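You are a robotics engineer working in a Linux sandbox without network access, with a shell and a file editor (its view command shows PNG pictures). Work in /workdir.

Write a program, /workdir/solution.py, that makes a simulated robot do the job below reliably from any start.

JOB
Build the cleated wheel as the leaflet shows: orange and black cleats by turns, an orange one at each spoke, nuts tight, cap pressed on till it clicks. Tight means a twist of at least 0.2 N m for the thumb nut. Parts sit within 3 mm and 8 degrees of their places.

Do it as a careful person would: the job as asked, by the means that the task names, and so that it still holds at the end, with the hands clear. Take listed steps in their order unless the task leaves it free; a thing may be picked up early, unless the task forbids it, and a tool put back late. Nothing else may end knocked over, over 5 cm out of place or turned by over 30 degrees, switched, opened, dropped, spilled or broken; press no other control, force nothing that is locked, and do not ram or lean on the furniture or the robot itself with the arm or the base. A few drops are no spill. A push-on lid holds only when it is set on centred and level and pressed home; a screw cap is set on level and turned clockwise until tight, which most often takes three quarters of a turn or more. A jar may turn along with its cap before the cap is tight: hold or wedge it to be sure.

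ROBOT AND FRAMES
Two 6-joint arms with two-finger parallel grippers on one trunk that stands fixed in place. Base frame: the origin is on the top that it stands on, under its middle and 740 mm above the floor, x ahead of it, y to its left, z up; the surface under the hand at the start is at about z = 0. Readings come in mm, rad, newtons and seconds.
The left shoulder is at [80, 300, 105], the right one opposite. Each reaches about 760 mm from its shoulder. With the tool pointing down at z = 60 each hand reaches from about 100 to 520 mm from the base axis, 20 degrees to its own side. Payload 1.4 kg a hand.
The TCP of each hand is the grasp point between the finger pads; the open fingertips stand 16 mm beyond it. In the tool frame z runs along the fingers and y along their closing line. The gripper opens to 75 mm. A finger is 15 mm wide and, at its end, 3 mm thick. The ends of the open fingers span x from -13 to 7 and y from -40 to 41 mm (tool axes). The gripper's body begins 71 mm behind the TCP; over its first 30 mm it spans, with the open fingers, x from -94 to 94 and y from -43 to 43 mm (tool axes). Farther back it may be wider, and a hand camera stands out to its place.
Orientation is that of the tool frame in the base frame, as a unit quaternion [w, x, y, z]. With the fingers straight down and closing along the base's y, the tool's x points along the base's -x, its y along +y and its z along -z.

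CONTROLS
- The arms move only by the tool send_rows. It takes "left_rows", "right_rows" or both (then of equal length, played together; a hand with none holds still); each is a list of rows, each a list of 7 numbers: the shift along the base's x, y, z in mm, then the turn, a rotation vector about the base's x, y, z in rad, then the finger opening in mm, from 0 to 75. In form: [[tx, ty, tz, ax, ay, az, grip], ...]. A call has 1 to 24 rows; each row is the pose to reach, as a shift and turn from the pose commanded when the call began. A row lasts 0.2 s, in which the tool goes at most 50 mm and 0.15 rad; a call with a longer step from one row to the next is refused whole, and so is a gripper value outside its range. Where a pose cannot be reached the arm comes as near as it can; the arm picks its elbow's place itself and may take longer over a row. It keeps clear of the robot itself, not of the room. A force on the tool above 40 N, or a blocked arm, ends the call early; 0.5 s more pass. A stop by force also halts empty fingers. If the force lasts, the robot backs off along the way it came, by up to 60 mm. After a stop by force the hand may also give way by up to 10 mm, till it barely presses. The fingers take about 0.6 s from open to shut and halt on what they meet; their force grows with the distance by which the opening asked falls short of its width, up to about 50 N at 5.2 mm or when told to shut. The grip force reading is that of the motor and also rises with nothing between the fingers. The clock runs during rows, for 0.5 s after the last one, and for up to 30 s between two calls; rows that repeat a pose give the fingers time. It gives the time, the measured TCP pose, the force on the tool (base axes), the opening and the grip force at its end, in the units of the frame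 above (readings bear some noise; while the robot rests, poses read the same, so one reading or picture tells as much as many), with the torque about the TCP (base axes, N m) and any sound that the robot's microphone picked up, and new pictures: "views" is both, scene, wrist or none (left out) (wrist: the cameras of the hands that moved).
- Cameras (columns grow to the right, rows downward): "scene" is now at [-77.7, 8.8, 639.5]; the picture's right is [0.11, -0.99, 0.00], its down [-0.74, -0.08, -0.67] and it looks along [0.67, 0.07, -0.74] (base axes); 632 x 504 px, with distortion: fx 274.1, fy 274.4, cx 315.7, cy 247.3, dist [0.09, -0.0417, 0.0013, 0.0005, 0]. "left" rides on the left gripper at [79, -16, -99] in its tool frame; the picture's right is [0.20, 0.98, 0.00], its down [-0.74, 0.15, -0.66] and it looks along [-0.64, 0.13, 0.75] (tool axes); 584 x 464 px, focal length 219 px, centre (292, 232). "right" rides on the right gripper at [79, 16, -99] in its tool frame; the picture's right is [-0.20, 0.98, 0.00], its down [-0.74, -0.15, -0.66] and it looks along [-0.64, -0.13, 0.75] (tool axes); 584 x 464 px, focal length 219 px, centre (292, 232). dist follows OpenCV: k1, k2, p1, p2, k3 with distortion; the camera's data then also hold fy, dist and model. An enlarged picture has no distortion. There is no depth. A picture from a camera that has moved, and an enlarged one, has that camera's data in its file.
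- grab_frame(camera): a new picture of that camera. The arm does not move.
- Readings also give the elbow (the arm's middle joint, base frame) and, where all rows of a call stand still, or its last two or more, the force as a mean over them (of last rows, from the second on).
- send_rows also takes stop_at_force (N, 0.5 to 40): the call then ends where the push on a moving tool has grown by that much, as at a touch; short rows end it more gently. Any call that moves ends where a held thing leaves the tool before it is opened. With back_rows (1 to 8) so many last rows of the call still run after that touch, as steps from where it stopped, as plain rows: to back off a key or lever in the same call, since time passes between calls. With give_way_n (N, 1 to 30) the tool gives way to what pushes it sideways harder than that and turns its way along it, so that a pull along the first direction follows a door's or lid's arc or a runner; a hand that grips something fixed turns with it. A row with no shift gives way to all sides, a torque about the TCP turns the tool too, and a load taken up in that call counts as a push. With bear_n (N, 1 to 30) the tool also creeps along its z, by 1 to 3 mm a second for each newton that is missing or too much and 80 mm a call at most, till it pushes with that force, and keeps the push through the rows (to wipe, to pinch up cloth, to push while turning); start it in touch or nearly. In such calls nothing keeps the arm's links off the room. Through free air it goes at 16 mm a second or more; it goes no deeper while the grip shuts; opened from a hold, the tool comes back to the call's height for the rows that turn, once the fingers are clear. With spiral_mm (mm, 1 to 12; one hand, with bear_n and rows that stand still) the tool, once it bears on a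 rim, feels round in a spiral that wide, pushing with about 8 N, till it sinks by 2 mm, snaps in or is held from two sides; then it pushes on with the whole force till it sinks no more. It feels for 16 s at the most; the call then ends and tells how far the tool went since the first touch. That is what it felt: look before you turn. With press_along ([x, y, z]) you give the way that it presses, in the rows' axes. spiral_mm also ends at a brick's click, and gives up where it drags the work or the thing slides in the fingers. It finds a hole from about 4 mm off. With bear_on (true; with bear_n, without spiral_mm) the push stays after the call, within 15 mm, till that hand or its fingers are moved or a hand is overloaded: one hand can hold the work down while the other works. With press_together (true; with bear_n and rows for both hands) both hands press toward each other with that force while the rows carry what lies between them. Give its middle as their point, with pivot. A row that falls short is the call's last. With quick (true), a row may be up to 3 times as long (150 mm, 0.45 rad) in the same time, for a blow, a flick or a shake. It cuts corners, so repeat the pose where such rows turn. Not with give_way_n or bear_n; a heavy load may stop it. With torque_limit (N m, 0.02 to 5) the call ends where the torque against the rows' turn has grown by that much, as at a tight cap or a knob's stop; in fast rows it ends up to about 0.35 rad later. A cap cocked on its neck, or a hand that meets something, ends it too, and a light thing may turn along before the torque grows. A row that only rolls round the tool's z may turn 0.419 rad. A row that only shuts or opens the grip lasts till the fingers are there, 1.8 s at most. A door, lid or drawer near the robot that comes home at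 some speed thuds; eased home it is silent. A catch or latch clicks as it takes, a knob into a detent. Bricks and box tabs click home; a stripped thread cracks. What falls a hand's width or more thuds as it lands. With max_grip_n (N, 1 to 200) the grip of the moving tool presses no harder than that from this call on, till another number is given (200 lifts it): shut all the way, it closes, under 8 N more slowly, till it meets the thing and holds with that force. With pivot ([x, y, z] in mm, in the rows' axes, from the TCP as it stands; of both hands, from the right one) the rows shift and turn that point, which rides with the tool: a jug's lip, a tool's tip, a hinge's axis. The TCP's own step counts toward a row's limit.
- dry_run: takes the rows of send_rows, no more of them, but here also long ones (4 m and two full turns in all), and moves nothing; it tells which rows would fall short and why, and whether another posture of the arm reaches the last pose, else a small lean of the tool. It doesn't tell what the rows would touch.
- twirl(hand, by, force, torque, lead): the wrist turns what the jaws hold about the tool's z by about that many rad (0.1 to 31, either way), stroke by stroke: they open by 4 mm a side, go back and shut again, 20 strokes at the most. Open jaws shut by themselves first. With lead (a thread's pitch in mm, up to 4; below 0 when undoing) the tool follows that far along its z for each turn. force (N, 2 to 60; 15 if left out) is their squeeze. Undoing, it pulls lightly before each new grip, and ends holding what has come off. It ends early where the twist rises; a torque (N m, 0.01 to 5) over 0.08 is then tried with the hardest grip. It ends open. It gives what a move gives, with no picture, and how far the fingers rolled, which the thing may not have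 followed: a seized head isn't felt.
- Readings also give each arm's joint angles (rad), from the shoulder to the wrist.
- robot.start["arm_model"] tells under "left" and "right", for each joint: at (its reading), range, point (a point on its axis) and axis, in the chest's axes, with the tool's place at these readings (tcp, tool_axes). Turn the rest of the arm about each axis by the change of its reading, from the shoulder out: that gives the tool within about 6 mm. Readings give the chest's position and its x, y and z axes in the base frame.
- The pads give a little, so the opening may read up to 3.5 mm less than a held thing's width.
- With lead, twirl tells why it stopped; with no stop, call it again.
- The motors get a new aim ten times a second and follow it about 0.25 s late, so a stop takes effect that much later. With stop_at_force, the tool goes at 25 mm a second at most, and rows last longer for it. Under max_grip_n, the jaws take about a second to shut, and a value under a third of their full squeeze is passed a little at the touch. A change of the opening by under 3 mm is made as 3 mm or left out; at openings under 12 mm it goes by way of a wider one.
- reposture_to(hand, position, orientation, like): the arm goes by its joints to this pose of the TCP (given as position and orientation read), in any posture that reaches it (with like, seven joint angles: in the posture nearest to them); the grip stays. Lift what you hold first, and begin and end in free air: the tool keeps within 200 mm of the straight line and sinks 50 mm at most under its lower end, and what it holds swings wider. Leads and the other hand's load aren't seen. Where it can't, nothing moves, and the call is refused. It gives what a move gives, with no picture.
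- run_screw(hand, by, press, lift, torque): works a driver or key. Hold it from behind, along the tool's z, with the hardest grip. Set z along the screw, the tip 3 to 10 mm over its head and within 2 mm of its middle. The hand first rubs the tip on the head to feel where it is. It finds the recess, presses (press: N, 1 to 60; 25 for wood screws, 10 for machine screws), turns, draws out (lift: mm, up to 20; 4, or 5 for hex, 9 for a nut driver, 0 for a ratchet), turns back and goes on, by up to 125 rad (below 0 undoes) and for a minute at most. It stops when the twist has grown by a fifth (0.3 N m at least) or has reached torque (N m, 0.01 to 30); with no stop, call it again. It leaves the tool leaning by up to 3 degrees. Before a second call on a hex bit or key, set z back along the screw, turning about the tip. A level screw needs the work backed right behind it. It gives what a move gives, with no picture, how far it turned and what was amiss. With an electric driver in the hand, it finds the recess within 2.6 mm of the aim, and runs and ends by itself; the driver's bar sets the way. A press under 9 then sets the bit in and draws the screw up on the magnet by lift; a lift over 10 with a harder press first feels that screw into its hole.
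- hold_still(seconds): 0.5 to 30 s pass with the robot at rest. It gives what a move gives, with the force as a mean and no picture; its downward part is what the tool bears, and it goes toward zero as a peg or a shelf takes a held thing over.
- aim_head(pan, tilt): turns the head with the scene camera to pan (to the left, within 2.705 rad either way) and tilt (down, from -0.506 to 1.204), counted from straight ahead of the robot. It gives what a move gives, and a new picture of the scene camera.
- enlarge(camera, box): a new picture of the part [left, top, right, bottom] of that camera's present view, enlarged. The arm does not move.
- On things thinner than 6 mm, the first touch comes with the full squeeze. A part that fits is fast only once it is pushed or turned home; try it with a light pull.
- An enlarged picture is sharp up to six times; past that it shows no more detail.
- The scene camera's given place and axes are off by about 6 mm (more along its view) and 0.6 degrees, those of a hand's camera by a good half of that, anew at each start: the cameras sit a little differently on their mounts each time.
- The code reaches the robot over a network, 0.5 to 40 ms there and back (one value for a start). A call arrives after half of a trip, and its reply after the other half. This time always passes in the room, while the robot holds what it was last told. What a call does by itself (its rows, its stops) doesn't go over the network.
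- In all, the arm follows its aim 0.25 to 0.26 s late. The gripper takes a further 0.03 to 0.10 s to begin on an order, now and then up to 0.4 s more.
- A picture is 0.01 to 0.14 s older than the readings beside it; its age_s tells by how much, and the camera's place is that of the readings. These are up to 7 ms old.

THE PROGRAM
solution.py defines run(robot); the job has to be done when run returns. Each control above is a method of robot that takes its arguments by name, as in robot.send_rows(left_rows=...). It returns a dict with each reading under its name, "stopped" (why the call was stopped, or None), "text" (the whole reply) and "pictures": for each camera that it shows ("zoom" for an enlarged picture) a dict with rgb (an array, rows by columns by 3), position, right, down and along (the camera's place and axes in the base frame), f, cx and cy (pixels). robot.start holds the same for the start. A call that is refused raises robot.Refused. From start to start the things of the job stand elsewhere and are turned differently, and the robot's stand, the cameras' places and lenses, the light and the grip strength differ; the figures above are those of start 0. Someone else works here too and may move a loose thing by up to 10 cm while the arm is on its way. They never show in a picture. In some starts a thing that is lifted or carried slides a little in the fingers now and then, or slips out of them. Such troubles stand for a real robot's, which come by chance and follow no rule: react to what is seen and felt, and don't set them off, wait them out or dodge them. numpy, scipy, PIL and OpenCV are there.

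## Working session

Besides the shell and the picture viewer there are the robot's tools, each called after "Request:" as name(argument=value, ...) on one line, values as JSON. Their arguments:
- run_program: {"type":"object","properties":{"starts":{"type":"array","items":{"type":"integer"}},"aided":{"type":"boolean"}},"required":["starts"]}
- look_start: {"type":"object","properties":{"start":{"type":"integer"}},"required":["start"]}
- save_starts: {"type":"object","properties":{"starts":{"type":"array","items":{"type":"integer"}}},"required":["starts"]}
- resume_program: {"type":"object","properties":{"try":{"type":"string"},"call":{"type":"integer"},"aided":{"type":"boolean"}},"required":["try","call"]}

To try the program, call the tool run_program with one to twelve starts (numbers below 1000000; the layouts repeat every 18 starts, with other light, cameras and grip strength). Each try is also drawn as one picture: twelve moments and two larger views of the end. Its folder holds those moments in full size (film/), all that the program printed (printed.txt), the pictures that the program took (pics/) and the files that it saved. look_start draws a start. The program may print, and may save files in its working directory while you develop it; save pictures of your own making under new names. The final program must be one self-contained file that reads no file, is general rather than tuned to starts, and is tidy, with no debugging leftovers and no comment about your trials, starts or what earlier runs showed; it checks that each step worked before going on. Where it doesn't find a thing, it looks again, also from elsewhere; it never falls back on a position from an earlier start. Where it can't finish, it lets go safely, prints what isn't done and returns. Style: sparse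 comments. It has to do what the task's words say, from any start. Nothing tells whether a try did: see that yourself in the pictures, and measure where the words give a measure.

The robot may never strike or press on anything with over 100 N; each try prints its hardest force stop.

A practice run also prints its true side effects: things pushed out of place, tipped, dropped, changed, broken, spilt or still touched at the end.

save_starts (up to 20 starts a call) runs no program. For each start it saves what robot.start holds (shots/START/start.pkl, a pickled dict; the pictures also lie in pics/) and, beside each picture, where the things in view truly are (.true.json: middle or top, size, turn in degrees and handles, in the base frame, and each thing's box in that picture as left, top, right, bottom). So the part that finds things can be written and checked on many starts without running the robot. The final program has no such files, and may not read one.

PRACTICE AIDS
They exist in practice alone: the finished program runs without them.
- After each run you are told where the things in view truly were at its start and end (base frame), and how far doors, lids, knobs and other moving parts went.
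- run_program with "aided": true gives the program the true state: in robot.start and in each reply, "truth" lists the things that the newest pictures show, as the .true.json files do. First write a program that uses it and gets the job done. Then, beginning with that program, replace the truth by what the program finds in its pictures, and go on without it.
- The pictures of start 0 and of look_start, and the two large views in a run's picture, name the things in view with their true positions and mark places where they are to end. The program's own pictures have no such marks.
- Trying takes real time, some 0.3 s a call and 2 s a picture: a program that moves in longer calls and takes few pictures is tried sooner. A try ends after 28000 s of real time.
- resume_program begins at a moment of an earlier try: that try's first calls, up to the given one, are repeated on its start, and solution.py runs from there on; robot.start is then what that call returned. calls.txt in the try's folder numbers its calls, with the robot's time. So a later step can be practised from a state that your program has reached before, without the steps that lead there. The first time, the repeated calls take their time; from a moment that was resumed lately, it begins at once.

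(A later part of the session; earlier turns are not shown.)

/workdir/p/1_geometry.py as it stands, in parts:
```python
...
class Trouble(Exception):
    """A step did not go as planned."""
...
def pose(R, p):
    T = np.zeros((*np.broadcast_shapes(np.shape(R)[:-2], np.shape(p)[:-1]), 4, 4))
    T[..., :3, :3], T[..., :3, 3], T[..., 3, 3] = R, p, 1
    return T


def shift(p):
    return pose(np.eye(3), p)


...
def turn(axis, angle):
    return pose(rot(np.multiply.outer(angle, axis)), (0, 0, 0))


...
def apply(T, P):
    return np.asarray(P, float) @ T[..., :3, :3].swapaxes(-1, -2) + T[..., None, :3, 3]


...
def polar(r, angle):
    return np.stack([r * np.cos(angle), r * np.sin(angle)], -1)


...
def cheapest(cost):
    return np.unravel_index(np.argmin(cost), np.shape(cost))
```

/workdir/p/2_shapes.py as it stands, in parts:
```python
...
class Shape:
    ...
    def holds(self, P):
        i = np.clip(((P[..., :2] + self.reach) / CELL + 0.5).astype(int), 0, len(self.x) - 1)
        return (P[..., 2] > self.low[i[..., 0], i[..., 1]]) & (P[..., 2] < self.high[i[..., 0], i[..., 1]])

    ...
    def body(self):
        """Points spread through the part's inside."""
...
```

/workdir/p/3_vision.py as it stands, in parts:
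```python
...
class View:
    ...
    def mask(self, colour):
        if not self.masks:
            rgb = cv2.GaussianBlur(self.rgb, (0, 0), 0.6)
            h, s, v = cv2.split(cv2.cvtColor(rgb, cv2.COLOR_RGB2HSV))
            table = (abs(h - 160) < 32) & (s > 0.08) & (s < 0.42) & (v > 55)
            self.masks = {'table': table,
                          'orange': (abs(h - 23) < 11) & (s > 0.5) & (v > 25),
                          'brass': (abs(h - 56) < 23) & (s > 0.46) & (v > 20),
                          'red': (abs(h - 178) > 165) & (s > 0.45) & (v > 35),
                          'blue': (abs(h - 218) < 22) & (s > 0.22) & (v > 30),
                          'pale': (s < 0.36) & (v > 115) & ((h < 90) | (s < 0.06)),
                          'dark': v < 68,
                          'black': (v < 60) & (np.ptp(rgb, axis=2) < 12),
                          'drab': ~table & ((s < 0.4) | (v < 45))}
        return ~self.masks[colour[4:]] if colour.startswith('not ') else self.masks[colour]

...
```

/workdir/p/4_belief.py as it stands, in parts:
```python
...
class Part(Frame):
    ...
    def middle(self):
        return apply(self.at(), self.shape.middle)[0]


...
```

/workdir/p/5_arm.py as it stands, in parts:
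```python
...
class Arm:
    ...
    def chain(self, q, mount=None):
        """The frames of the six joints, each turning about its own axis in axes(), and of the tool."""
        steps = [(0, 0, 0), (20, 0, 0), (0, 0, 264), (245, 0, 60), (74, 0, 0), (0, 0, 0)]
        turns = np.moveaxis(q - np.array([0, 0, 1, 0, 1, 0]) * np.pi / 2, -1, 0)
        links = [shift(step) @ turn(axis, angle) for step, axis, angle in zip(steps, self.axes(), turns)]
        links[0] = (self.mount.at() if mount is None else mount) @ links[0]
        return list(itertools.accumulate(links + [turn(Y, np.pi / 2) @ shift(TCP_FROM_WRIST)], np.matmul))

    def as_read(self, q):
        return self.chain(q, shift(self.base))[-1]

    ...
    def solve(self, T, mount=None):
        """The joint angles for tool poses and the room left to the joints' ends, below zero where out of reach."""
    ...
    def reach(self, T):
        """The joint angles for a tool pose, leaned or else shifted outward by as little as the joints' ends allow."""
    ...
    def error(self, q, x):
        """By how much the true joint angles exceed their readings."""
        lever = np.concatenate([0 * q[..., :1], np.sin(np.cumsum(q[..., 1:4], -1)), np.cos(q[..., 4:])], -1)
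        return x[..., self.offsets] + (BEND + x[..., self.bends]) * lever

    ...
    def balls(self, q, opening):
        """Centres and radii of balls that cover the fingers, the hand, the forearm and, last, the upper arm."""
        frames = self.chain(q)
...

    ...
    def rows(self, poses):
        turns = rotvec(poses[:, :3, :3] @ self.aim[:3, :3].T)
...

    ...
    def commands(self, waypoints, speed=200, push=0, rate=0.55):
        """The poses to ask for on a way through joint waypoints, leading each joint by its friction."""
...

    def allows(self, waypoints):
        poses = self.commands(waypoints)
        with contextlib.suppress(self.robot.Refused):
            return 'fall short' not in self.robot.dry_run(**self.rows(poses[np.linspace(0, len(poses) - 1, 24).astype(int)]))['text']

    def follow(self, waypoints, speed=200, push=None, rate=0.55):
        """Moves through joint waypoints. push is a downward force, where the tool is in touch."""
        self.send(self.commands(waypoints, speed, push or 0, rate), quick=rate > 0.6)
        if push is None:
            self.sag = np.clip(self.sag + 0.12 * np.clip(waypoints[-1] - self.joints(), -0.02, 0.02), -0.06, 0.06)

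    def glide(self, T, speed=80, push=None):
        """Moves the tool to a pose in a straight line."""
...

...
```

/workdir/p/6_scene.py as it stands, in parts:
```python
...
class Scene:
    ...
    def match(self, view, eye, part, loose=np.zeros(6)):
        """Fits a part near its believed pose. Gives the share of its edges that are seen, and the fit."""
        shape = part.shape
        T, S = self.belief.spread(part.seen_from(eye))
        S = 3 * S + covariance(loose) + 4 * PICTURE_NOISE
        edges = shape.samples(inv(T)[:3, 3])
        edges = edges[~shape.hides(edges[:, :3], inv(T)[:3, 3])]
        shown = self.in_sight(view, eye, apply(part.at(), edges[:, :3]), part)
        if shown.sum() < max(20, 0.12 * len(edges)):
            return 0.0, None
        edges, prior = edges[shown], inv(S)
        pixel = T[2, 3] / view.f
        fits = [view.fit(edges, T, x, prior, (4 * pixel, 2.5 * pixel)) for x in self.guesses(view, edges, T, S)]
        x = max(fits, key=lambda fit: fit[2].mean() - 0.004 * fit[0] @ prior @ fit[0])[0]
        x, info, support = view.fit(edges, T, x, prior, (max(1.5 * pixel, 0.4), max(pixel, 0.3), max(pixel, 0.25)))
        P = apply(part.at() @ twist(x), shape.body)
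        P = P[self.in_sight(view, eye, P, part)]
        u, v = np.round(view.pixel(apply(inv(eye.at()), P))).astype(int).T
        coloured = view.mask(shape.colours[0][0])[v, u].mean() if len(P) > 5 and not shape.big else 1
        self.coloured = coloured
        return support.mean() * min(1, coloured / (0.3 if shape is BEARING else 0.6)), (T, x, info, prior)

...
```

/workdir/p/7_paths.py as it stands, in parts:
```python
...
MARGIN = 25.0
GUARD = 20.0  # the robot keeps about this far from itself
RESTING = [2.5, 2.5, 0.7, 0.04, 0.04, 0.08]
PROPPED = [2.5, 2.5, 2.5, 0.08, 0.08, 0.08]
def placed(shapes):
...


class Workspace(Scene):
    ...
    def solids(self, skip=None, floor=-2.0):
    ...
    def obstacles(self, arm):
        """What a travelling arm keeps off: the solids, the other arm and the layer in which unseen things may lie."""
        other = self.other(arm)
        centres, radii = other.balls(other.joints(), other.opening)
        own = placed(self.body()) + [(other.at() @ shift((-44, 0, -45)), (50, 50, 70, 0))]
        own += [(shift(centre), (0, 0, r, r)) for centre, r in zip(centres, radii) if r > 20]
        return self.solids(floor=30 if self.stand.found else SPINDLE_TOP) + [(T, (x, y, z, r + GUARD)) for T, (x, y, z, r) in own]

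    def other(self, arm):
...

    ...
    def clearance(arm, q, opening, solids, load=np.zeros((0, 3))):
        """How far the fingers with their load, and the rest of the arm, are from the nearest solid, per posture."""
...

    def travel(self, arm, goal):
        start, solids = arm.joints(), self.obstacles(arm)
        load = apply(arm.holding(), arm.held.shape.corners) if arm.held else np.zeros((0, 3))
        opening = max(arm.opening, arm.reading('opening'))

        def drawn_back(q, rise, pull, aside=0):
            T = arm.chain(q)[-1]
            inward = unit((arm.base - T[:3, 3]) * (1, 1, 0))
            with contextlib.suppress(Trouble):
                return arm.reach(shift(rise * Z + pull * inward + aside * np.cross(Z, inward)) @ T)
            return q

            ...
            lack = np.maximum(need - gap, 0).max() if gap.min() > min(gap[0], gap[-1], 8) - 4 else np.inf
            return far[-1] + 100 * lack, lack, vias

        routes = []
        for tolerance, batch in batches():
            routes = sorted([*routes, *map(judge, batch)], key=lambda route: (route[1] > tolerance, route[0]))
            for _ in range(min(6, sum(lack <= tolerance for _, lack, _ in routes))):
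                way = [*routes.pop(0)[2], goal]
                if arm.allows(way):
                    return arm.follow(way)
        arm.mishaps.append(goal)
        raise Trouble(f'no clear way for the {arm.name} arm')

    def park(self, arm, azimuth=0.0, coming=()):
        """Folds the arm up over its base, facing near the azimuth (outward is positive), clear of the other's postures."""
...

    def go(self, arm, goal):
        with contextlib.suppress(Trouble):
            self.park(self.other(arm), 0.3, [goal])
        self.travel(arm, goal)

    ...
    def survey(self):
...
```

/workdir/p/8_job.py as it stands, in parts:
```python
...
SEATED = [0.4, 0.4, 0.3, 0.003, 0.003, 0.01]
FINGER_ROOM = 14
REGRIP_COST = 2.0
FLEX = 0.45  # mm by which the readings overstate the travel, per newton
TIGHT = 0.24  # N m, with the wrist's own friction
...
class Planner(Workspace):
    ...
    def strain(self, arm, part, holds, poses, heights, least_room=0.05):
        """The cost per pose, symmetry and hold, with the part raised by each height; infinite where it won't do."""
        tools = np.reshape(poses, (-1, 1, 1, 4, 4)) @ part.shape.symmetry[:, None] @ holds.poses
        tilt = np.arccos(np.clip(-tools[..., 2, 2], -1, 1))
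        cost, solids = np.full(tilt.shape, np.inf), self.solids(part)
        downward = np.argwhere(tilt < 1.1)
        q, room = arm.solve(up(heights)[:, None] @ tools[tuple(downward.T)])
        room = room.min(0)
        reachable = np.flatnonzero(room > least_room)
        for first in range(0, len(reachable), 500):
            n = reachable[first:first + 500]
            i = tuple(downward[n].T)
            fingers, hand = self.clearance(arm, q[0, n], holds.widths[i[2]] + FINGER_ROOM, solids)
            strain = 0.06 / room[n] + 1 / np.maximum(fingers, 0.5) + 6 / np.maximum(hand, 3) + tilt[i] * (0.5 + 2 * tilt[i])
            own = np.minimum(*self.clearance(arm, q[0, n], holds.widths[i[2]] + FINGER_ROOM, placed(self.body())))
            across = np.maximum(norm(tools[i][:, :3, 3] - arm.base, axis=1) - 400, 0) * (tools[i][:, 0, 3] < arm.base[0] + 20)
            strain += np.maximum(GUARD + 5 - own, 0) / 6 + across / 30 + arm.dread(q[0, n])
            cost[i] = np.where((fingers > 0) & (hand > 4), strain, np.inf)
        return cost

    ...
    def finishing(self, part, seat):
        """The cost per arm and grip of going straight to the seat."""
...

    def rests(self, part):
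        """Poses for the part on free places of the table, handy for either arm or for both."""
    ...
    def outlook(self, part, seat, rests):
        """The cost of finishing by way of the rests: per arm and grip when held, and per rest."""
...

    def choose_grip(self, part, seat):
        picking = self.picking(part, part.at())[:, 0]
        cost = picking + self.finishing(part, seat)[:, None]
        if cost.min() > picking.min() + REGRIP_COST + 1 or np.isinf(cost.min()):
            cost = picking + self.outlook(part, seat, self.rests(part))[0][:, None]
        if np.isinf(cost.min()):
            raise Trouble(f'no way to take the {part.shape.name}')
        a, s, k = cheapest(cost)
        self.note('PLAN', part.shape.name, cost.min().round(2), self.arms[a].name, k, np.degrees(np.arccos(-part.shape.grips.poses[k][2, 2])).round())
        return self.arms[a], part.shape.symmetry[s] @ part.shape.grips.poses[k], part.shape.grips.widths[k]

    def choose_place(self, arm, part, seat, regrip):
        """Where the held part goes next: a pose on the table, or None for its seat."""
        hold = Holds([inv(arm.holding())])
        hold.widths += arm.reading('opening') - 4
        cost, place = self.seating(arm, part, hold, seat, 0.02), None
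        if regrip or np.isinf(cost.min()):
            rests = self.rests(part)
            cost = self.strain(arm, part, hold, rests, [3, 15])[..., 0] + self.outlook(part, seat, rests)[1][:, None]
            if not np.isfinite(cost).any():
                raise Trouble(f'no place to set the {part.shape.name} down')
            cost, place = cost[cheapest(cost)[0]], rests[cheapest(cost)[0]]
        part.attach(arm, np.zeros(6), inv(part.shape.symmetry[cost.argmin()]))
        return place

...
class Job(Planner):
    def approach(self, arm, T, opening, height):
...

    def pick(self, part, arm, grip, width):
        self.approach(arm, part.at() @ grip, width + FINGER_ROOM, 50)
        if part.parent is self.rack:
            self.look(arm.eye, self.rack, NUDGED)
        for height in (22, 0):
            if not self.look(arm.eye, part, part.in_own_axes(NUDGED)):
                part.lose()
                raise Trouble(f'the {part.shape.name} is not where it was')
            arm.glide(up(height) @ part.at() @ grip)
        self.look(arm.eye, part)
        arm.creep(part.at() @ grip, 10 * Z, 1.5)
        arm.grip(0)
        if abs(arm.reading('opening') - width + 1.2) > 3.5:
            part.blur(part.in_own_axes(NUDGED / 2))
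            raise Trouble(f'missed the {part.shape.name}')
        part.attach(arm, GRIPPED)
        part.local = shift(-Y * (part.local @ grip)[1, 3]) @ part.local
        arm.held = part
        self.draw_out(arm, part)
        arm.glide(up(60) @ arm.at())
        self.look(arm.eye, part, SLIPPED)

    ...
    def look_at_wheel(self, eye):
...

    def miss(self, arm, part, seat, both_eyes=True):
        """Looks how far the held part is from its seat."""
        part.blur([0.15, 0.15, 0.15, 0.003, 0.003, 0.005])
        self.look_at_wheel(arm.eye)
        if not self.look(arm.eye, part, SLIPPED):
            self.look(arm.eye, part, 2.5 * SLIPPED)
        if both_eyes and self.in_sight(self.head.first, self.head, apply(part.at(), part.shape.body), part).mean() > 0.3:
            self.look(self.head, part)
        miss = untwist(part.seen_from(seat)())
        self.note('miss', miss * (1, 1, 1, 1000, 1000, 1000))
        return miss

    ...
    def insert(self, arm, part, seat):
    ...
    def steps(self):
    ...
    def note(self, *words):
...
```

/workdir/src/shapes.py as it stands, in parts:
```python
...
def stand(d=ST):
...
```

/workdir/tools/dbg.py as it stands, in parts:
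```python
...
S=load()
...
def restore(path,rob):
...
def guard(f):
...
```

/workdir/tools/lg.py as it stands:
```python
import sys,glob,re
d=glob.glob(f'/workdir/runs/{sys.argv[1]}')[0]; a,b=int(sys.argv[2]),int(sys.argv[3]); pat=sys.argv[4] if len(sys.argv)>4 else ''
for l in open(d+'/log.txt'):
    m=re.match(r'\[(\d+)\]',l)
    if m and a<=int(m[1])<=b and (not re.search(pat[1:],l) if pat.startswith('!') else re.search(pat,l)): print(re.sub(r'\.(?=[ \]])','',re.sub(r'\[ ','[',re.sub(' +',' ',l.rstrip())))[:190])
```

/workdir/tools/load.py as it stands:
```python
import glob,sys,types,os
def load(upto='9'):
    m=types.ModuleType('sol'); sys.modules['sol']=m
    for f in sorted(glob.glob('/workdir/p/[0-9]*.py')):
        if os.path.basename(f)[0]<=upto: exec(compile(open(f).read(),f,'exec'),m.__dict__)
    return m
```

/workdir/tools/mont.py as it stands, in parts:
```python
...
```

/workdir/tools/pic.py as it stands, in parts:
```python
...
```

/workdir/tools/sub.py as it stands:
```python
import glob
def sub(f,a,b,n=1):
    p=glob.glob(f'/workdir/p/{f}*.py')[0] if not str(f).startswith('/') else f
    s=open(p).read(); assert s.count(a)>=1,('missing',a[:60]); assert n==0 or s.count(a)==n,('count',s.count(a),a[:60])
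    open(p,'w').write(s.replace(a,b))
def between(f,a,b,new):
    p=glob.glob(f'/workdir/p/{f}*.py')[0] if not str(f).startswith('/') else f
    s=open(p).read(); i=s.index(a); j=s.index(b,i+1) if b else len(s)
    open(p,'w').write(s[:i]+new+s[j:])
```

```bash
cd /workdir && python3 - <<'E'
import sys; sys.path.insert(0,'tools')
from sub import *
between(5,"    def allows(","    def follow(",'''    def rehearse(self, waypoints):
        """What the robot has to say against a way."""
        poses = self.commands(waypoints)
        try:
            return self.robot.dry_run(**self.rows(poses[np.linspace(0, len(poses) - 1, 24).astype(int)]))['text']
        except self.robot.Refused:
            return 'would fall short'

''')
sub(7,"if arm.allows(way):","if 'fall short' not in arm.rehearse(way):")
between(8,"    def choose_grip(","    def choose_place(",'''    def admitted(self, part, holds, cost):
        """The cheapest arm, hold and width that the robot's own guard admits. Those it refuses are struck from cost."""
        while np.isfinite(cost.min()):
            a, s, k = cheapest(cost)
            arm, hold = self.arms[a], part.shape.symmetry[s] @ holds.poses[k]
            postures = [arm.reach(up(height) @ part.at() @ hold) for height in (0, HOVER)]
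            self.make_room(arm, postures[1:])
            if not any('no clear posture' in arm.rehearse([q]) for q in postures):
                self.note('PLAN', part.shape.name, cost.min().round(2), arm.name, k, np.degrees(np.arccos(-hold[2, 2])).round())
                return arm, hold, holds.widths[k]
            cost[a, s, k] = np.inf
        raise Trouble(f'no way to get at the {part.shape.name}')

    def choose_grip(self, part, seat):
        picking = self.picking(part, part.at())[:, 0]
        direct = picking + self.finishing(part, seat)[:, None]
        with contextlib.suppress(Trouble):
            return self.admitted(part, part.shape.grips, np.where(direct < picking.min() + REGRIP_COST + 1, direct, np.inf))
        return self.admitted(part, part.shape.grips, picking + self.outlook(part, seat, self.rests(part))[0][:, None])

''')
sub(7,'''    def go(self, arm, goal):
        with contextlib.suppress(Trouble):
            self.park(self.other(arm), 0.3, [goal])
''','''    def make_room(self, arm, postures=()):
        with contextlib.suppress(Trouble):
            self.park(self.other(arm), 0.3, postures)

    def go(self, arm, goal):
        self.make_room(arm, [goal])
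''')
sub(7,'''        with contextlib.suppress(Trouble):
            self.park(self.other(arm), 0.3)
''','''        self.make_room(arm)
''')
sub(8,"width + FINGER_ROOM, 50)","width + FINGER_ROOM, HOVER)")
sub(8,"FINGER_ROOM = 14\n","FINGER_ROOM = 14\nHOVER = 50\n")
between(8,"        if np.isinf(cost.min()):\n            raise Trouble(f'no room to press","        self.look_at_wheel(arm.eye)\n        arm.glide(up(6)",'''        arm, push, width = self.admitted(part, pushes, cost)
        self.approach(arm, part.at() @ push, width, 25)
''')
E
cat > solution.py <<'E'
import sys; sys.path.insert(0,'/workdir/tools')
def run(robot):
    import dbg
    from dbg import S,log,np,K,cv2
    @dbg.guard
    def main(r):
        job=S.Job(r); job.survey(); job.note('CK',job)
        nut=min(job.nuts,key=lambda n:n.middle()[0]); seat=job.steps()[4][1][0]
        job.pick(nut,*job.choose_grip(nut,seat)); print(job.choose_place(nut.parent,nut,seat,False))
    main(robot)
E
python3 - <<'E'
import json,glob,numpy as np
for s in range(18):
    T={}
    for f in glob.glob(f'/workdir/shots/{s}/pics/*.true.json'):
        d=json.load(open(f)); d=d if isinstance(d,list) else next(v for v in d.values() if isinstance(v,list))
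        for t in d:
            c=t.get('centre')
            if c: T[tuple(np.round(c))]=t.get('name') or t.get('thing') or list(t.values())[0]
    o=sorted((round(min(np.hypot(c[0]-60,abs(c[1])-300),np.hypot(c[0],c[1]))),n) for c,n in T.items())
    print(s,[x for x in o if x[0]<135],end='; ')
E
```

```text
0 []; 1 []; 2 [(103, 'thumb nut')]; 3 []; 4 []; 5 [(112, 'flanged bearing')]; 6 []; 7 [(117, 'tall cleat'), (124, 'low cleat'), (130, 'tall cleat')]; 8 []; 9 []; 10 []; 11 [(89, 'flanged bearing')]; 12 [(120, 'tall cleat'), (122, 'tall cleat')]; 13 []; 14 []; 15 []; 16 []; 17 [(94, 'thumb nut')]; 
```

Request:
run_program(starts=[2])

```text
start 2: the program ran to its end; ended at 98 s after 126 calls; force stops 0; side effects: none; picture: runs/045_start2/film.png
truly, at the start (base frame, mm): wheel drum middle [235.0, 202.0, 23.0], turned -102.0 degrees; tall cleat middle [243.0, -193.0, 27.0], turned -85.0 degrees; low cleat middle [251.0, -292.0, 27.0], turned -85.0 degrees; tall cleat middle [247.0, -243.0, 27.0], turned -85.0 degrees; low cleat middle [255.0, -342.0, 27.0], turned -85.0 degrees; tall cleat middle [293.0, -189.0, 27.0], turned -85.0 degrees; low cleat middle [301.0, -288.0, 27.0], turned -85.0 degrees; tall cleat middle [297.0, -239.0, 27.0], turned -85.0 degrees; low cleat middle [305.0, -338.0, 27.0], turned -85.0 degrees; tall cleat middle [343.0, -185.0, 27.0], turned -85.0 degrees; low cleat middle [351.0, -284.0, 27.0], turned -85.0 degrees; tall cleat middle [347.0, -235.0, 27.0], turned -85.0 degrees; low cleat middle [355.0, -334.0, 27.0], turned -85.0 degrees; clamp plate middle [286.0, 397.0, 8.0], turned -84.0 degrees; flanged bearing middle [488.0, 246.0, 11.0], turned -71.0 degrees; thumb nut middle [162.0, -315.0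, 13.0], turned -87.0 degrees
truly, at the end (base frame, mm): wheel drum middle [235.0, 202.0, 23.0], turned -102.0 degrees; tall cleat middle [243.0, -193.0, 27.0], turned -85.0 degrees; low cleat middle [251.0, -292.0, 27.0], turned -85.0 degrees; tall cleat middle [247.0, -243.0, 27.0], turned -85.0 degrees; low cleat middle [255.0, -342.0, 27.0], turned -85.0 degrees; tall cleat middle [293.0, -189.0, 27.0], turned -85.0 degrees; low cleat middle [301.0, -288.0, 27.0], turned -85.0 degrees; tall cleat middle [297.0, -239.0, 27.0], turned -85.0 degrees; low cleat middle [305.0, -338.0, 27.0], turned -85.0 degrees; tall cleat middle [343.0, -185.0, 27.0], turned -85.0 degrees; low cleat middle [351.0, -284.0, 27.0], turned -85.0 degrees; tall cleat middle [347.0, -235.0, 27.0], turned -85.0 degrees; low cleat middle [355.0, -334.0, 27.0], turned -85.0 degrees; clamp plate middle [286.0, 397.0, 8.0], turned -84.0 degrees; flanged bearing middle [488.0, 246.0, 11.0], turned -71.0 degrees; thumb nut middle [162.0, -315.0, 13.0], turned -87.0 degrees
(job.choose_place(nut.parent,nut,seat,False))
    ~~~~~~~~^^^^^^^^^^^^^^^^^^^^^^^^^^^^^^^^
  File "/workdir/p/8_job.py", line 142, in pick
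    raise Trouble(f'the {part.shape.name} is not where it was')
sol.Trouble: the thumb nut is not where it was
```

```bash
cd /workdir; python3 tools/lg.py '045*' 52 9999 '!dry_run|match' | cut -c1-90; grep -h dry_run runs/045*/log.txt | sed -E 's/.*\(row [0-9]+: //; s/; short by[^;]*//; s/; it does.*//' | sort | uniq -c
```

```text
[52] find bearing scene True [491.5 246.5 0 5 0 ]
[53] find cap scene True [398.7 245.4 -0 -0 0 ]
[54] find thumb nut scene True [297.7 -460 0 -0 0 ]
[54] CHECKPOINT 54 cpu 26
[56] move left 1 [255 357 296] err [0.8 2.3 -0.1] [-0 9 -6 2 14 11] F [0.4 0.1 0.1]
[105] move right 1 [192 -466 294] err [0 -1.1 -0.7] [7 6 -2 1 16 11] F [0 0.5 -0.1]
[123] PLAN thumb nut 6.01 right 12 42.0
[125] move right 1 [162 -320 77] err [-1.6 0.9 -0.5] [-7 -5 9 -2 1 -2] F [0 0.4 0.5]
[126] Traceback (most recent call last):
[126] cpu 35
      5 the arm would meet the other arm; no clear posture reaches the last pose from here
     52 the arm would meet the robot's body; no clear posture reaches the last pose from here
      6 the arm would meet the robot's body; no clear posture reaches the last pose from here)"] None
```

```bash
cd /workdir && python3 tools/lg.py '045*' 125 9999 'match' | cut -c1-120; python3 tools/pic.py '045*' 1 0.7 126
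cat > solution.py <<'E'
import sys; sys.path.insert(0,'/workdir/tools')
def run(robot):
    import dbg,pickle
    from dbg import S,log,np,K,cv2
    job=S.Job(robot); arm=job.arms[1]; job.park(job.arms[0],1.0); job.park(arm)
    R=np.random.default_rng(); out=[]; body=S.placed(job.body())
    while len(out)<900:
        c=arm.base*(1,1,0) if len(out)%4 else np.zeros(3)
        p=c+np.r_[S.polar(R.uniform(40,190),R.uniform(-2.3,2.3)),R.uniform(20,150)]
        T=S.shift(p)@S.pose(S.rot(np.r_[R.normal(0,.4,2),0]),np.zeros(3))@S.turn(S.Z,R.uniform(0,7))@S.turn(S.Y,np.pi)
        q,room=arm.solve(T)
        if room<.05: continue
        arm.opening=float(R.choice([10,40,75]))
        g=min(np.ravel(job.clearance(arm,q[None],arm.opening,body)))
        if not 3<g<55: continue
        t=robot.dry_run(**arm.rows(arm.as_read(q-arm.error(q,job.belief.x))[None]))['text']
        out.append((q,arm.opening,g,t))
    pickle.dump(out,open('guard.pkl','wb'))
E
```

```text
[126] match#43 right thumb nut sup 0.11 col 0.09 n 96 chi 0.6 [0.1 -2.1 -0.2 -6.2 -4.1 -0.1]
[126] match#44 right thumb nut loose sup 0.09 col 0.07 n 96 chi 0.3 [0.1 -2 -0.3 -1.8 -4.3 27.5]
25 25
```

View /workdir/tmp/a.png

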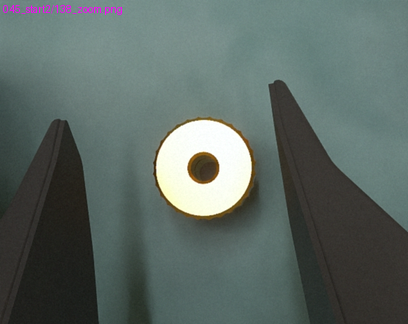

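```bash
cd /workdir && python3 - <<'E'
import sys; sys.path.insert(0,'tools')
from sub import *
sub(3,"                          'dark': v < 68,\n","                          'glare': v > 215,\n                          'dark': v < 68,\n")
sub(6,"""        coloured = view.mask(shape.colours[0][0])[v, u].mean() if len(P) > 5 and not shape.big else 1
""","""        colour = view.mask(shape.colours[0][0]) | view.mask('glare')
        coloured = colour[v, u].mean() if len(P) > 5 and not shape.big else 1
""")
E
```

```text
(no output)
```

Request:
run_program(starts=[2])

```text
start 2: the program ran to its end; ended at 13 s after 904 calls; force stops 0; side effects: none; picture: runs/046_start2/film.png
truly, at the start (base frame, mm): wheel drum middle [235.0, 202.0, 23.0], turned -102.0 degrees; tall cleat middle [243.0, -193.0, 27.0], turned -85.0 degrees; low cleat middle [251.0, -292.0, 27.0], turned -85.0 degrees; tall cleat middle [247.0, -243.0, 27.0], turned -85.0 degrees; low cleat middle [255.0, -342.0, 27.0], turned -85.0 degrees; tall cleat middle [293.0, -189.0, 27.0], turned -85.0 degrees; low cleat middle [301.0, -288.0, 27.0], turned -85.0 degrees; tall cleat middle [297.0, -239.0, 27.0], turned -85.0 degrees; low cleat middle [305.0, -338.0, 27.0], turned -85.0 degrees; tall cleat middle [343.0, -185.0, 27.0], turned -85.0 degrees; low cleat middle [351.0, -284.0, 27.0], turned -85.0 degrees; tall cleat middle [347.0, -235.0, 27.0], turned -85.0 degrees; low cleat middle [355.0, -334.0, 27.0], turned -85.0 degrees; clamp plate middle [286.0, 397.0, 8.0], turned -84.0 degrees; flanged bearing middle [488.0, 246.0, 11.0], turned -71.0 degrees; thumb nut middle [162.0, -315.0, 13.0], turned -87.0 degrees
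truly, at the end (base frame, mm): wheel drum middle [235.0, 202.0, 23.0], turned -102.0 degrees; tall cleat middle [243.0, -193.0, 27.0], turned -85.0 degrees; low cleat middle [251.0, -292.0, 27.0], turned -85.0 degrees; tall cleat middle [247.0, -243.0, 27.0], turned -85.0 degrees; low cleat middle [255.0, -342.0, 27.0], turned -85.0 degrees; tall cleat middle [293.0, -189.0, 27.0], turned -85.0 degrees; low cleat middle [301.0, -288.0, 27.0], turned -85.0 degrees; tall cleat middle [297.0, -239.0, 27.0], turned -85.0 degrees; low cleat middle [305.0, -338.0, 27.0], turned -85.0 degrees; tall cleat middle [343.0, -185.0, 27.0], turned -85.0 degrees; low cleat middle [351.0, -284.0, 27.0], turned -85.0 degrees; tall cleat middle [347.0, -235.0, 27.0], turned -85.0 degrees; low cleat middle [355.0, -334.0, 27.0], turned -85.0 degrees; clamp plate middle [286.0, 397.0, 8.0], turned -84.0 degrees; flanged bearing middle [488.0, 246.0, 11.0], turned -71.0 degrees; thumb nut middle [162.0, -315.0, 13.0], turned -87.0 degrees
```

```bash
cd /workdir; cat > tmp/g.py <<'E'
import sys,os,pickle,re,glob,collections; sys.path.insert(0,'/workdir/tools'); os.chdir('/workdir/tmp')
import dbg
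from dbg import S,np
job=dbg.restore('/workdir/runs/042_start2/ck/582.pkl',None); job.belief.x[:]=0; arm=job.arms[1]
D=pickle.load(open(glob.glob('/workdir/runs/046*/guard.pkl')[0],'rb'))
q=np.array([d[0] for d in D]); op=np.array([d[1] for d in D]); g=np.array([d[2] for d in D]); bad=np.array(['no clear posture' in d[3] for d in D])
if __name__=='__main__':
    print(collections.Counter(re.sub(r'.*row 1: |; short by[^;]*|; it does.*','',d[3].split('\n')[0]) for d in D))
    post=np.arange(len(D))%4==0
    for m in (post,~post):
      for o in (10,40,75): print(o,[f'{bad[m&(op==o)&(g//8==k)].mean():.2f}' for k in range(7)])
E
python3 tmp/g.py 2>/dev/null
```

```text
Counter({'every row is in reach': 432, 'joint 4 at its end (1 is at the shoulder); another posture of the arm reaches the last pose)': 197, "the arm would meet the robot's body; no clear posture reaches the last pose from here": 96, 'joint 4 at its end (1 is at the shoulder); no clear posture reaches the last pose from here': 60, "the arm would meet the robot's body; no clear posture reaches the last pose from here)": 47, 'joint 4 at its end (1 is at the shoulder); no clear posture reaches the last pose from here)': 41, "the arm would meet the robot's body; another posture of the arm reaches the last pose)": 16, 'joint 6 at its end (1 is at the shoulder); no clear posture reaches the last pose from here': 6, 'the arm would meet the other arm; no clear posture reaches the last pose from here': 2, 'joint 6 at its end (1 is at the shoulder); no clear posture reaches the last pose from here)': 1, 'joint 4, 6 at its end (1 is at the shoulder); another posture of the arm reaches the last pose)': 1, 'joint 4, 6 at its end (1 is at the shoulder); no clear posture reaches the last pose from here)': 1})
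10 ['0.57', '0.56', '0.22', '0.14', '0.11', 'nan', 'nan']
40 ['0.73', '0.54', '0.40', '0.38', '0.04', 'nan', 'nan']
75 ['0.67', '0.45', '0.30', '0.30', '0.00', 'nan', 'nan']
10 ['0.54', '0.58', '0.39', '0.48', '0.09', 'nan', 'nan']
40 ['0.50', '0.62', '0.62', '0.38', '0.07', 'nan', 'nan']
75 ['0.71', '0.58', '0.47', '0.24', '0.06', 'nan', 'nan']
```

```bash
cd /workdir && cat > tmp/g2.py <<'E'
from g import *
from scipy.optimize import minimize
F=arm.chain(q); T=F[-1]
C,r=arm.balls(q,0*op+40)
# groups: fingers tips, finger roots, bar, core1, core2, bracket, camera, forearm
grp=np.r_[[0]*8,[1]*6,[0]*8,[1]*6,[2]*9,3,4,5,5,6,[7]*6]
C=C[:,:-4]; r=r[:-4]
def seg(P,a,b):
    a=np.broadcast_to(a,(len(P),3))[:,None]; b=np.broadcast_to(b,(len(P),3))[:,None]
    t=np.clip(((P-a)*(b-a)).sum(-1)/((b-a)**2).sum(-1),0,1); return np.linalg.norm(P-a-t[...,None]*(b-a),axis=-1)
def gaps(p):
    d=np.stack([seg(C,[60,-300,p[8]],[60,-300,p[9]])-p[10], seg(C,[p[11],0,0],[p[11]-p[12],0,300])-p[13], seg(C,F[1][:,:3,3],F[2][:,:3,3])-p[14], seg(C,[60,-300-p[15],5],[60,-300+p[15],5])-p[16]],-1)
    return d-(r+p[grp])[:,None]
def loss(p,s):
    G=gaps(p).reshape(len(q),-1); m=-s*np.log(np.exp(-G/s).sum(1)); return np.logaddexp(0,np.where(bad,m,-m)/s).sum()+1e-3*p[6]**2
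best=None
for k in range(3):
    p=np.r_[np.zeros(8),0,100,55,0,120,50,45,80,20]+np.random.normal(0,6,17)
    for s in (4,1.5): R=minimize(loss,p,args=(s,),method='L-BFGS-B',options=dict(maxiter=40)); p=R.x
    G=gaps(p); m=G.min((1,2)); print(round(R.fun),((m<2)!=bad).sum(),p.round())
    i=[np.unravel_index(x.argmin(),x.shape) for x in G[bad]]; print(collections.Counter((int(grp[a]),int(b)) for a,b in i))
E
cd tmp && timeout 550 python3 g2.py 2>&1 | tail
```

```text
233 69 [ -4.  15.   5.   7.  19.   1. -15. -50. -17. 103.  65.  52. 140.  20.  -6.  76.  60.]
Counter({(1, 0): 86, (7, 2): 43, (0, 3): 42, (1, 3): 35, (1, 1): 16, (2, 1): 8, (2, 0): 8, (4, 0): 5, (4, 1): 5, (6, 1): 3, (6, 0): 2, (2, 3): 1})
232 69 [ -2.  17.   7.   1.  20.   6. -12. -58.   0. 105.  62.  48. 134.  18.   1.  77.  58.]
Counter({(1, 0): 86, (0, 3): 43, (7, 2): 42, (1, 3): 35, (1, 1): 16, (2, 1): 8, (4, 0): 6, (2, 0): 6, (4, 1): 5, (6, 1): 3, (6, 0): 3, (2, 3): 1})
232 69 [  1.  19.   9.  -1.  22.   2. -11. -44.  12. 105.  60.  48. 133.  16. -12.  77.  55.]
Counter({(1, 0): 87, (0, 3): 44, (7, 2): 42, (1, 3): 33, (1, 1): 16, (2, 1): 8, (2, 0): 7, (4, 0): 5, (4, 1): 5, (6, 1): 3, (6, 0): 3, (2, 3): 1})
```

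```bash
cd /workdir && cat > tmp/g2.py <<'E'
from g import *
from scipy.optimize import minimize
F=arm.chain(q); T=F[-1]
def seg(P,a,b):
    a=np.broadcast_to(a,(len(P),3))[:,None]; b=np.broadcast_to(b,(len(P),3))[:,None]
    t=np.clip(((P-a)*(b-a)).sum(-1)/((b-a)**2).sum(-1),0,1); return np.linalg.norm(P-a-t[...,None]*(b-a),axis=-1)
def gaps(p):
    B=p[10:].reshape(-1,4); B=np.r_[B,B[:3]*(1,-1,1,1)]; C=S.apply(T,B[:,:3])
    d=np.stack([seg(C,[60,-300,0],[60,-300,p[0]])-p[1], seg(C,[p[2],0,0],[p[2]-p[3],0,300])-p[4], seg(C,[p[7],-300-p[5],p[8]],[p[7],-300+p[5],p[8]])-p[6],seg(C,F[1][:,:3,3],F[2][:,:3,3])-p[9]],-1)
    return d-B[:,3,None]
def loss(p,s):
    G=gaps(p).reshape(len(q),-1); m=-s*np.log(np.exp(-G/s).sum(1)); return np.logaddexp(0,np.where(bad,m,-m)/s).sum()+3e-4*((p-p0)**2).sum()
p0=np.r_[105,55,0,120,45,77,45,60,5,40, 0,20,0,20, -10,30,-45,25, -60,20,-70,25, -44,0,-120,45, -44,0,-180,45, 84,0,-106,25]
for k in range(3):
    p=p0+np.random.normal(0,5,len(p0))
    for s in (4,1.5): R=minimize(loss,p,args=(s,),method='L-BFGS-B',options=dict(maxiter=90)); p=R.x
    G=gaps(p); m=G.min((1,2)); print(round(R.fun),((m<.5)!=bad).sum(),p[:10].round(),p[10:].round().astype(int).reshape(-1,4).tolist())
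    i=[np.unravel_index(x.argmin(),x.shape) for x in G[bad]]; print(collections.Counter((int(a)%6,int(b)) for a,b in i).most_common(12))
E
cd tmp && timeout 550 python3 g2.py 2>&1 | tail
```

```text
318 47 [110.  42.  33. 133.  32.  74.  40.  58.  38.  43.] [[-7, 28, -8, 23], [2, 72, -71, 4], [-76, 55, -72, 17], [-39, 18, -72, 51], [-94, 28, -182, 24], [82, 14, -135, 34]]
[((0, 2), 71), ((1, 3), 29), ((2, 3), 26), ((0, 3), 23), ((3, 3), 17), ((0, 1), 13), ((2, 1), 11), ((1, 1), 11), ((3, 2), 10), ((1, 2), 9), ((3, 1), 9), ((5, 3), 8)]
308 50 [124.  43.  28. 125.  32.  75.  37.  59.  37.  41.] [[-7, 29, -6, 24], [15, 81, -63, -5], [-61, 40, -75, 35], [-57, -28, -150, 44], [-96, 26, -178, 22], [82, 14, -133, 34]]
[((0, 2), 73), ((2, 3), 45), ((0, 3), 22), ((2, 1), 19), ((1, 3), 16), ((0, 1), 14), ((2, 2), 10), ((1, 2), 8), ((5, 3), 8), ((4, 1), 7), ((1, 0), 7), ((5, 1), 7)]
308 50 [124.  43.  28. 125.  32.  75.  38.  59.  37.  41.] [[-7, 29, -6, 24], [15, 81, -63, -6], [-61, 40, -75, 35], [-57, -28, -150, 43], [-96, 26, -179, 21], [82, 14, -133, 34]]
[((0, 2), 73), ((2, 3), 45), ((0, 3), 22), ((2, 1), 19), ((1, 3), 16), ((0, 1), 14), ((2, 2), 10), ((1, 2), 8), ((5, 3), 8), ((4, 1), 7), ((1, 0), 7), ((5, 1), 7)]
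```

```bash
cd /workdir && cat > tmp/g2.py <<'E'
from g import *
from scipy.optimize import minimize
F=arm.chain(q); T=F[-1]; O=S.outside
def seg(P,a,b):
    a=a[:,None]; b=b[:,None]
    t=np.clip(((P-a)*(b-a)).sum(-1)/((b-a)**2).sum(-1),0,1); return np.linalg.norm(P-a-t[...,None]*(b-a),axis=-1)
C,r=arm.balls(q,0*op+75); C=C[:,:-10]; r=r[:-10]; grp=np.r_[[0]*8,[1]*6,[0]*8,[1]*6,[2]*9,3,3,4,4,4]
U=seg(C,F[1][:,:3,3],F[2][:,:3,3]); P=abs(C-(60,-300,0)); Q=abs(C@S.turn(S.Y,-.38)[:3,:3])
def gaps(p):
    d=np.stack([O(O(P[...,0]-p[0],P[...,1]-p[1]),P[...,2]-p[2]), O(np.hypot(P[...,0],P[...,1])-p[3],P[...,2]-p[4]), O(Q[...,0]-p[5],Q[...,1]-p[6]), O(np.hypot(C[...,0],C[...,1])-p[7],C[...,2]-p[8]), U-p[9]],-1)
    return d-(r+p[10:][grp])[:,None]
def loss(p,s,w):
    G=gaps(p).reshape(len(q),-1); m=-s*np.log(np.exp(-G/s).sum(1)); return np.logaddexp(0,np.where(bad,m,-m)/s).sum()+1e-3*((p-p0)**2).sum()+w*np.var(p[10:])
p0=np.r_[40,102,70,42,140,28,28,52,30,45, 10,10,10,10,10]
for w in (0,50):
    p=p0+np.random.normal(0,2,len(p0))
    for s in (4,2): R=minimize(loss,p,args=(s,w),method='L-BFGS-B',options=dict(maxiter=60)); p=R.x
    G=gaps(p); m=G.min((1,2)); print(round(R.fun),((m<1.5)!=bad).sum(),p.round())
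    i=[np.unravel_index(x.argmin(),x.shape) for x in G[bad]]; print(collections.Counter((int(grp[a]),int(b)) for a,b in i).most_common(12))
    print([f'{k*4}:{bad[m//4==k].mean():.2f}' for k in range(-4,5)])
E
cd tmp && timeout 550 python3 g2.py 2>&1 | tail
```

```text
311 74 [ 45. 112.  59.  41. 140.  54.  30.  76.  45.  55.  -3.  -7.   3.  20. -13.]
[((0, 0), 60), ((1, 4), 55), ((0, 4), 27), ((3, 4), 25), ((3, 2), 16), ((2, 4), 14), ((0, 2), 12), ((0, 3), 9), ((2, 2), 9), ((1, 0), 8), ((4, 2), 6), ((4, 4), 6)]
['-16:0.97', '-12:0.95', '-8:0.85', '-4:0.53', '0:0.37', '4:0.12', '8:0.08', '12:0.04', '16:0.06']
374 85 [ 33. 102.  53.  35. 129.  40.  24.  63.  40.  40.   7.   7.   7.   7.   7.]
[((1, 4), 68), ((0, 0), 68), ((1, 0), 18), ((0, 4), 18), ((2, 4), 15), ((1, 2), 13), ((4, 4), 11), ((2, 2), 11), ((0, 3), 9), ((0, 2), 8), ((4, 2), 7), ((1, 3), 3)]
['-16:0.97', '-12:0.85', '-8:0.82', '-4:0.69', '0:0.27', '4:0.11', '8:0.04', '12:0.06', '16:0.08']
```

```bash
cd /workdir && python3 - <<'E'
import sys; sys.path.insert(0,'tools')
from sub import *
sub(7,"GUARD = 20.0  # the robot keeps about this far from itself\n","""GUARD = 20.0  # the robot keeps its arms about this far apart, and its hands, counted as wide open, out of GUARDED
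GUARDED = [(shift((60, y, 0)), (42, 110, 60, 0)) for y in (-300, 300)] + [(turn(Y, -0.38), (48, 31, 500, 0)), (up(0), (0, 0, 46, 72))]
""")
sub(7,"""        own = placed(self.body()) + [(other.at() @ shift((-44, 0, -45)), (50, 50, 70, 0))]
        own += [(shift(centre), (0, 0, r, r)) for centre, r in zip(centres, radii) if r > 20]
        return self.solids(floor=30 if self.stand.found else SPINDLE_TOP) + [(T, (x, y, z, r + GUARD)) for T, (x, y, z, r) in own]
""","""        own = GUARDED + [(other.at() @ shift((-44, 0, -45)), (50, 50, 70, GUARD))]
        own += [(shift(centre), (0, 0, r, r + GUARD)) for centre, r in zip(centres, radii) if r > 20]
        return self.solids(floor=30 if self.stand.found else SPINDLE_TOP) + own
""")
sub(8,"own = np.minimum(*self.clearance(arm, q[0, n], holds.widths[i[2]] + FINGER_ROOM, placed(self.body())))","own = np.min([self.clearance(arm, postures[n], 75, GUARDED) for postures in q], (0, 1))")
sub(8,"np.maximum(GUARD + 5 - own, 0) / 6","np.maximum(10 - own, 0) ** 2 / 60")
E
cat > tmp/t6.py <<'E'
import sys,os; sys.path.insert(0,'/workdir/tools'); os.chdir('/workdir/tmp')
import dbg
from dbg import S,np
job=dbg.restore('/workdir/runs/042_start2/ck/582.pkl',None)
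nut=min(job.nuts,key=lambda n:n.middle()[0]); print(nut.middle())
c=job.picking(nut,nut.at())[:,0]
for a in (0,1):
  arm=job.arms[a]
  for i in np.argsort(c[a].ravel())[:5]:
    s,k=np.unravel_index(i,c[a].shape); T=nut.at()@S.NUT.symmetry[s]@S.NUT.grips.poses[k]; q,room=arm.solve(S.up(np.array([0,25,50]))@T)
    if np.isfinite(c[a,s,k]): print(a,s,k,c[a,s,k].round(2),q[0].round(2),np.round(job.clearance(arm,q,75,S.GUARDED)).min(0))
E
python3 tmp/t6.py; python3 - <<'E'
import json,glob
for f in glob.glob('/workdir/shots/17/pics/*.true.json'):
    d=json.load(open(f)); d=d if isinstance(d,list) else next(v for v in d.values() if isinstance(v,list))
    print([t['centre'] for t in d if 'nut' in str(t)], [t['centre'][:2] for t in d if 'cleat' in str(t) and 'centre' in t and t['centre'][0]<260])
E
```

```text
[ 160.92 -313.94   12.5 ]
0 17 5 2.12 [ 1.32  1.    0.87  0.59  1.28 -0.3 ] [ 8. 16. 19.]
0 17 6 2.38 [ 1.32  0.94  1.    0.46  1.26 -0.29] [ 7. 16. 19.]
0 17 7 3.04 [ 1.31  0.9   1.12  0.34  1.25 -0.28] [ 7. 16. 19.]
0 18 5 3.49 [ 1.36  0.95  0.96  0.5   1.48 -0.07] [ 1. 12. 18.]
0 18 6 4.31 [ 1.36  0.9   1.09  0.38  1.48 -0.07] [-1. 12. 18.]
1 4 0 0.48 [ 0.17 -0.55  2.61  1.11  1.57 -0.95] [11. 18. 14.]
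1 19 0 0.48 [-0.47 -0.51  2.59  1.08  1.58  0.77] [ 9. 17. 20.]
1 3 0 0.49 [ 0.11 -0.51  2.59  1.08  1.57 -0.75] [18. 23. 22.]
1 3 1 0.68 [-0.08 -0.67  2.63  1.09  1.43 -0.93] [13. 21. 18.]
1 5 0 0.74 [ 0.22 -0.61  2.63  1.14  1.57 -1.17] [ 7. 16.  9.]
[[154.0, -303.0, 13.0]] []
[[154.0, -303.0, 13.0]] []
[[154.0, -303.0, 13.0]] []
```

```bash
cd /workdir && python3 - <<'E'
import sys; sys.path.insert(0,'tools')
from sub import *
sub(7,"    def travel(self","""    def guard_room(self, arm, q):
        \"\"\"The robot's guard goes by the readings, not by where the arm truly is.\"\"\"
        solids = [(arm.mount.at() @ shift(-arm.base) @ T, size) for T, size in GUARDED]
        return np.minimum(*self.clearance(arm, q - arm.error(q, self.belief.x), 75, solids))

    def travel(self""")
sub(8,"own = np.min([self.clearance(arm, postures[n], 75, GUARDED) for postures in q], (0, 1))","own = np.min([self.guard_room(arm, postures[n]) for postures in q], 0)")
E
sed -i 's/np.round(job.clearance(arm,q,75,S.GUARDED)).min(0)/job.guard_room(arm,q).round(),(arm.as_read(q[0]-arm.error(q[0],job.belief.x))-T)[:3,3].round()/' tmp/t6.py; python3 tmp/t6.py
```

```text
[ 160.92 -313.94   12.5 ]
0 17 5 2.05 [ 1.32  1.    0.87  0.59  1.28 -0.3 ] [17. 22. 26.] [ 5. 13.  5.]
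0 18 5 2.07 [ 1.36  0.95  0.96  0.5   1.48 -0.07] [11. 20. 26.] [ 5. 12.  4.]
0 18 6 2.23 [ 1.36  0.9   1.09  0.38  1.48 -0.07] [10. 20. 26.] [ 5. 12.  3.]
0 17 6 2.25 [ 1.32  0.94  1.    0.46  1.26 -0.29] [18. 22. 26.] [ 5. 13.  4.]
0 17 7 2.84 [ 1.31  0.9   1.12  0.34  1.25 -0.28] [18. 22. 26.] [ 5. 12.  4.]
1 19 0 0.47 [-0.47 -0.51  2.59  1.08  1.58  0.77] [12. 20. 20.] [3. 2. 4.]
1 4 0 0.48 [ 0.17 -0.55  2.61  1.11  1.57 -0.95] [11. 17. 12.] [-2.  2.  1.]
1 3 0 0.49 [ 0.11 -0.51  2.59  1.08  1.57 -0.75] [18. 21. 22.] [-2.  2.  1.]
1 18 0 0.49 [-0.52 -0.56  2.61  1.11  1.58  0.97] [10. 19. 12.] [3. 2. 4.]
1 3 1 0.68 [-0.08 -0.67  2.63  1.09  1.43 -0.93] [14. 23. 18.] [-0.  3.  2.]
```

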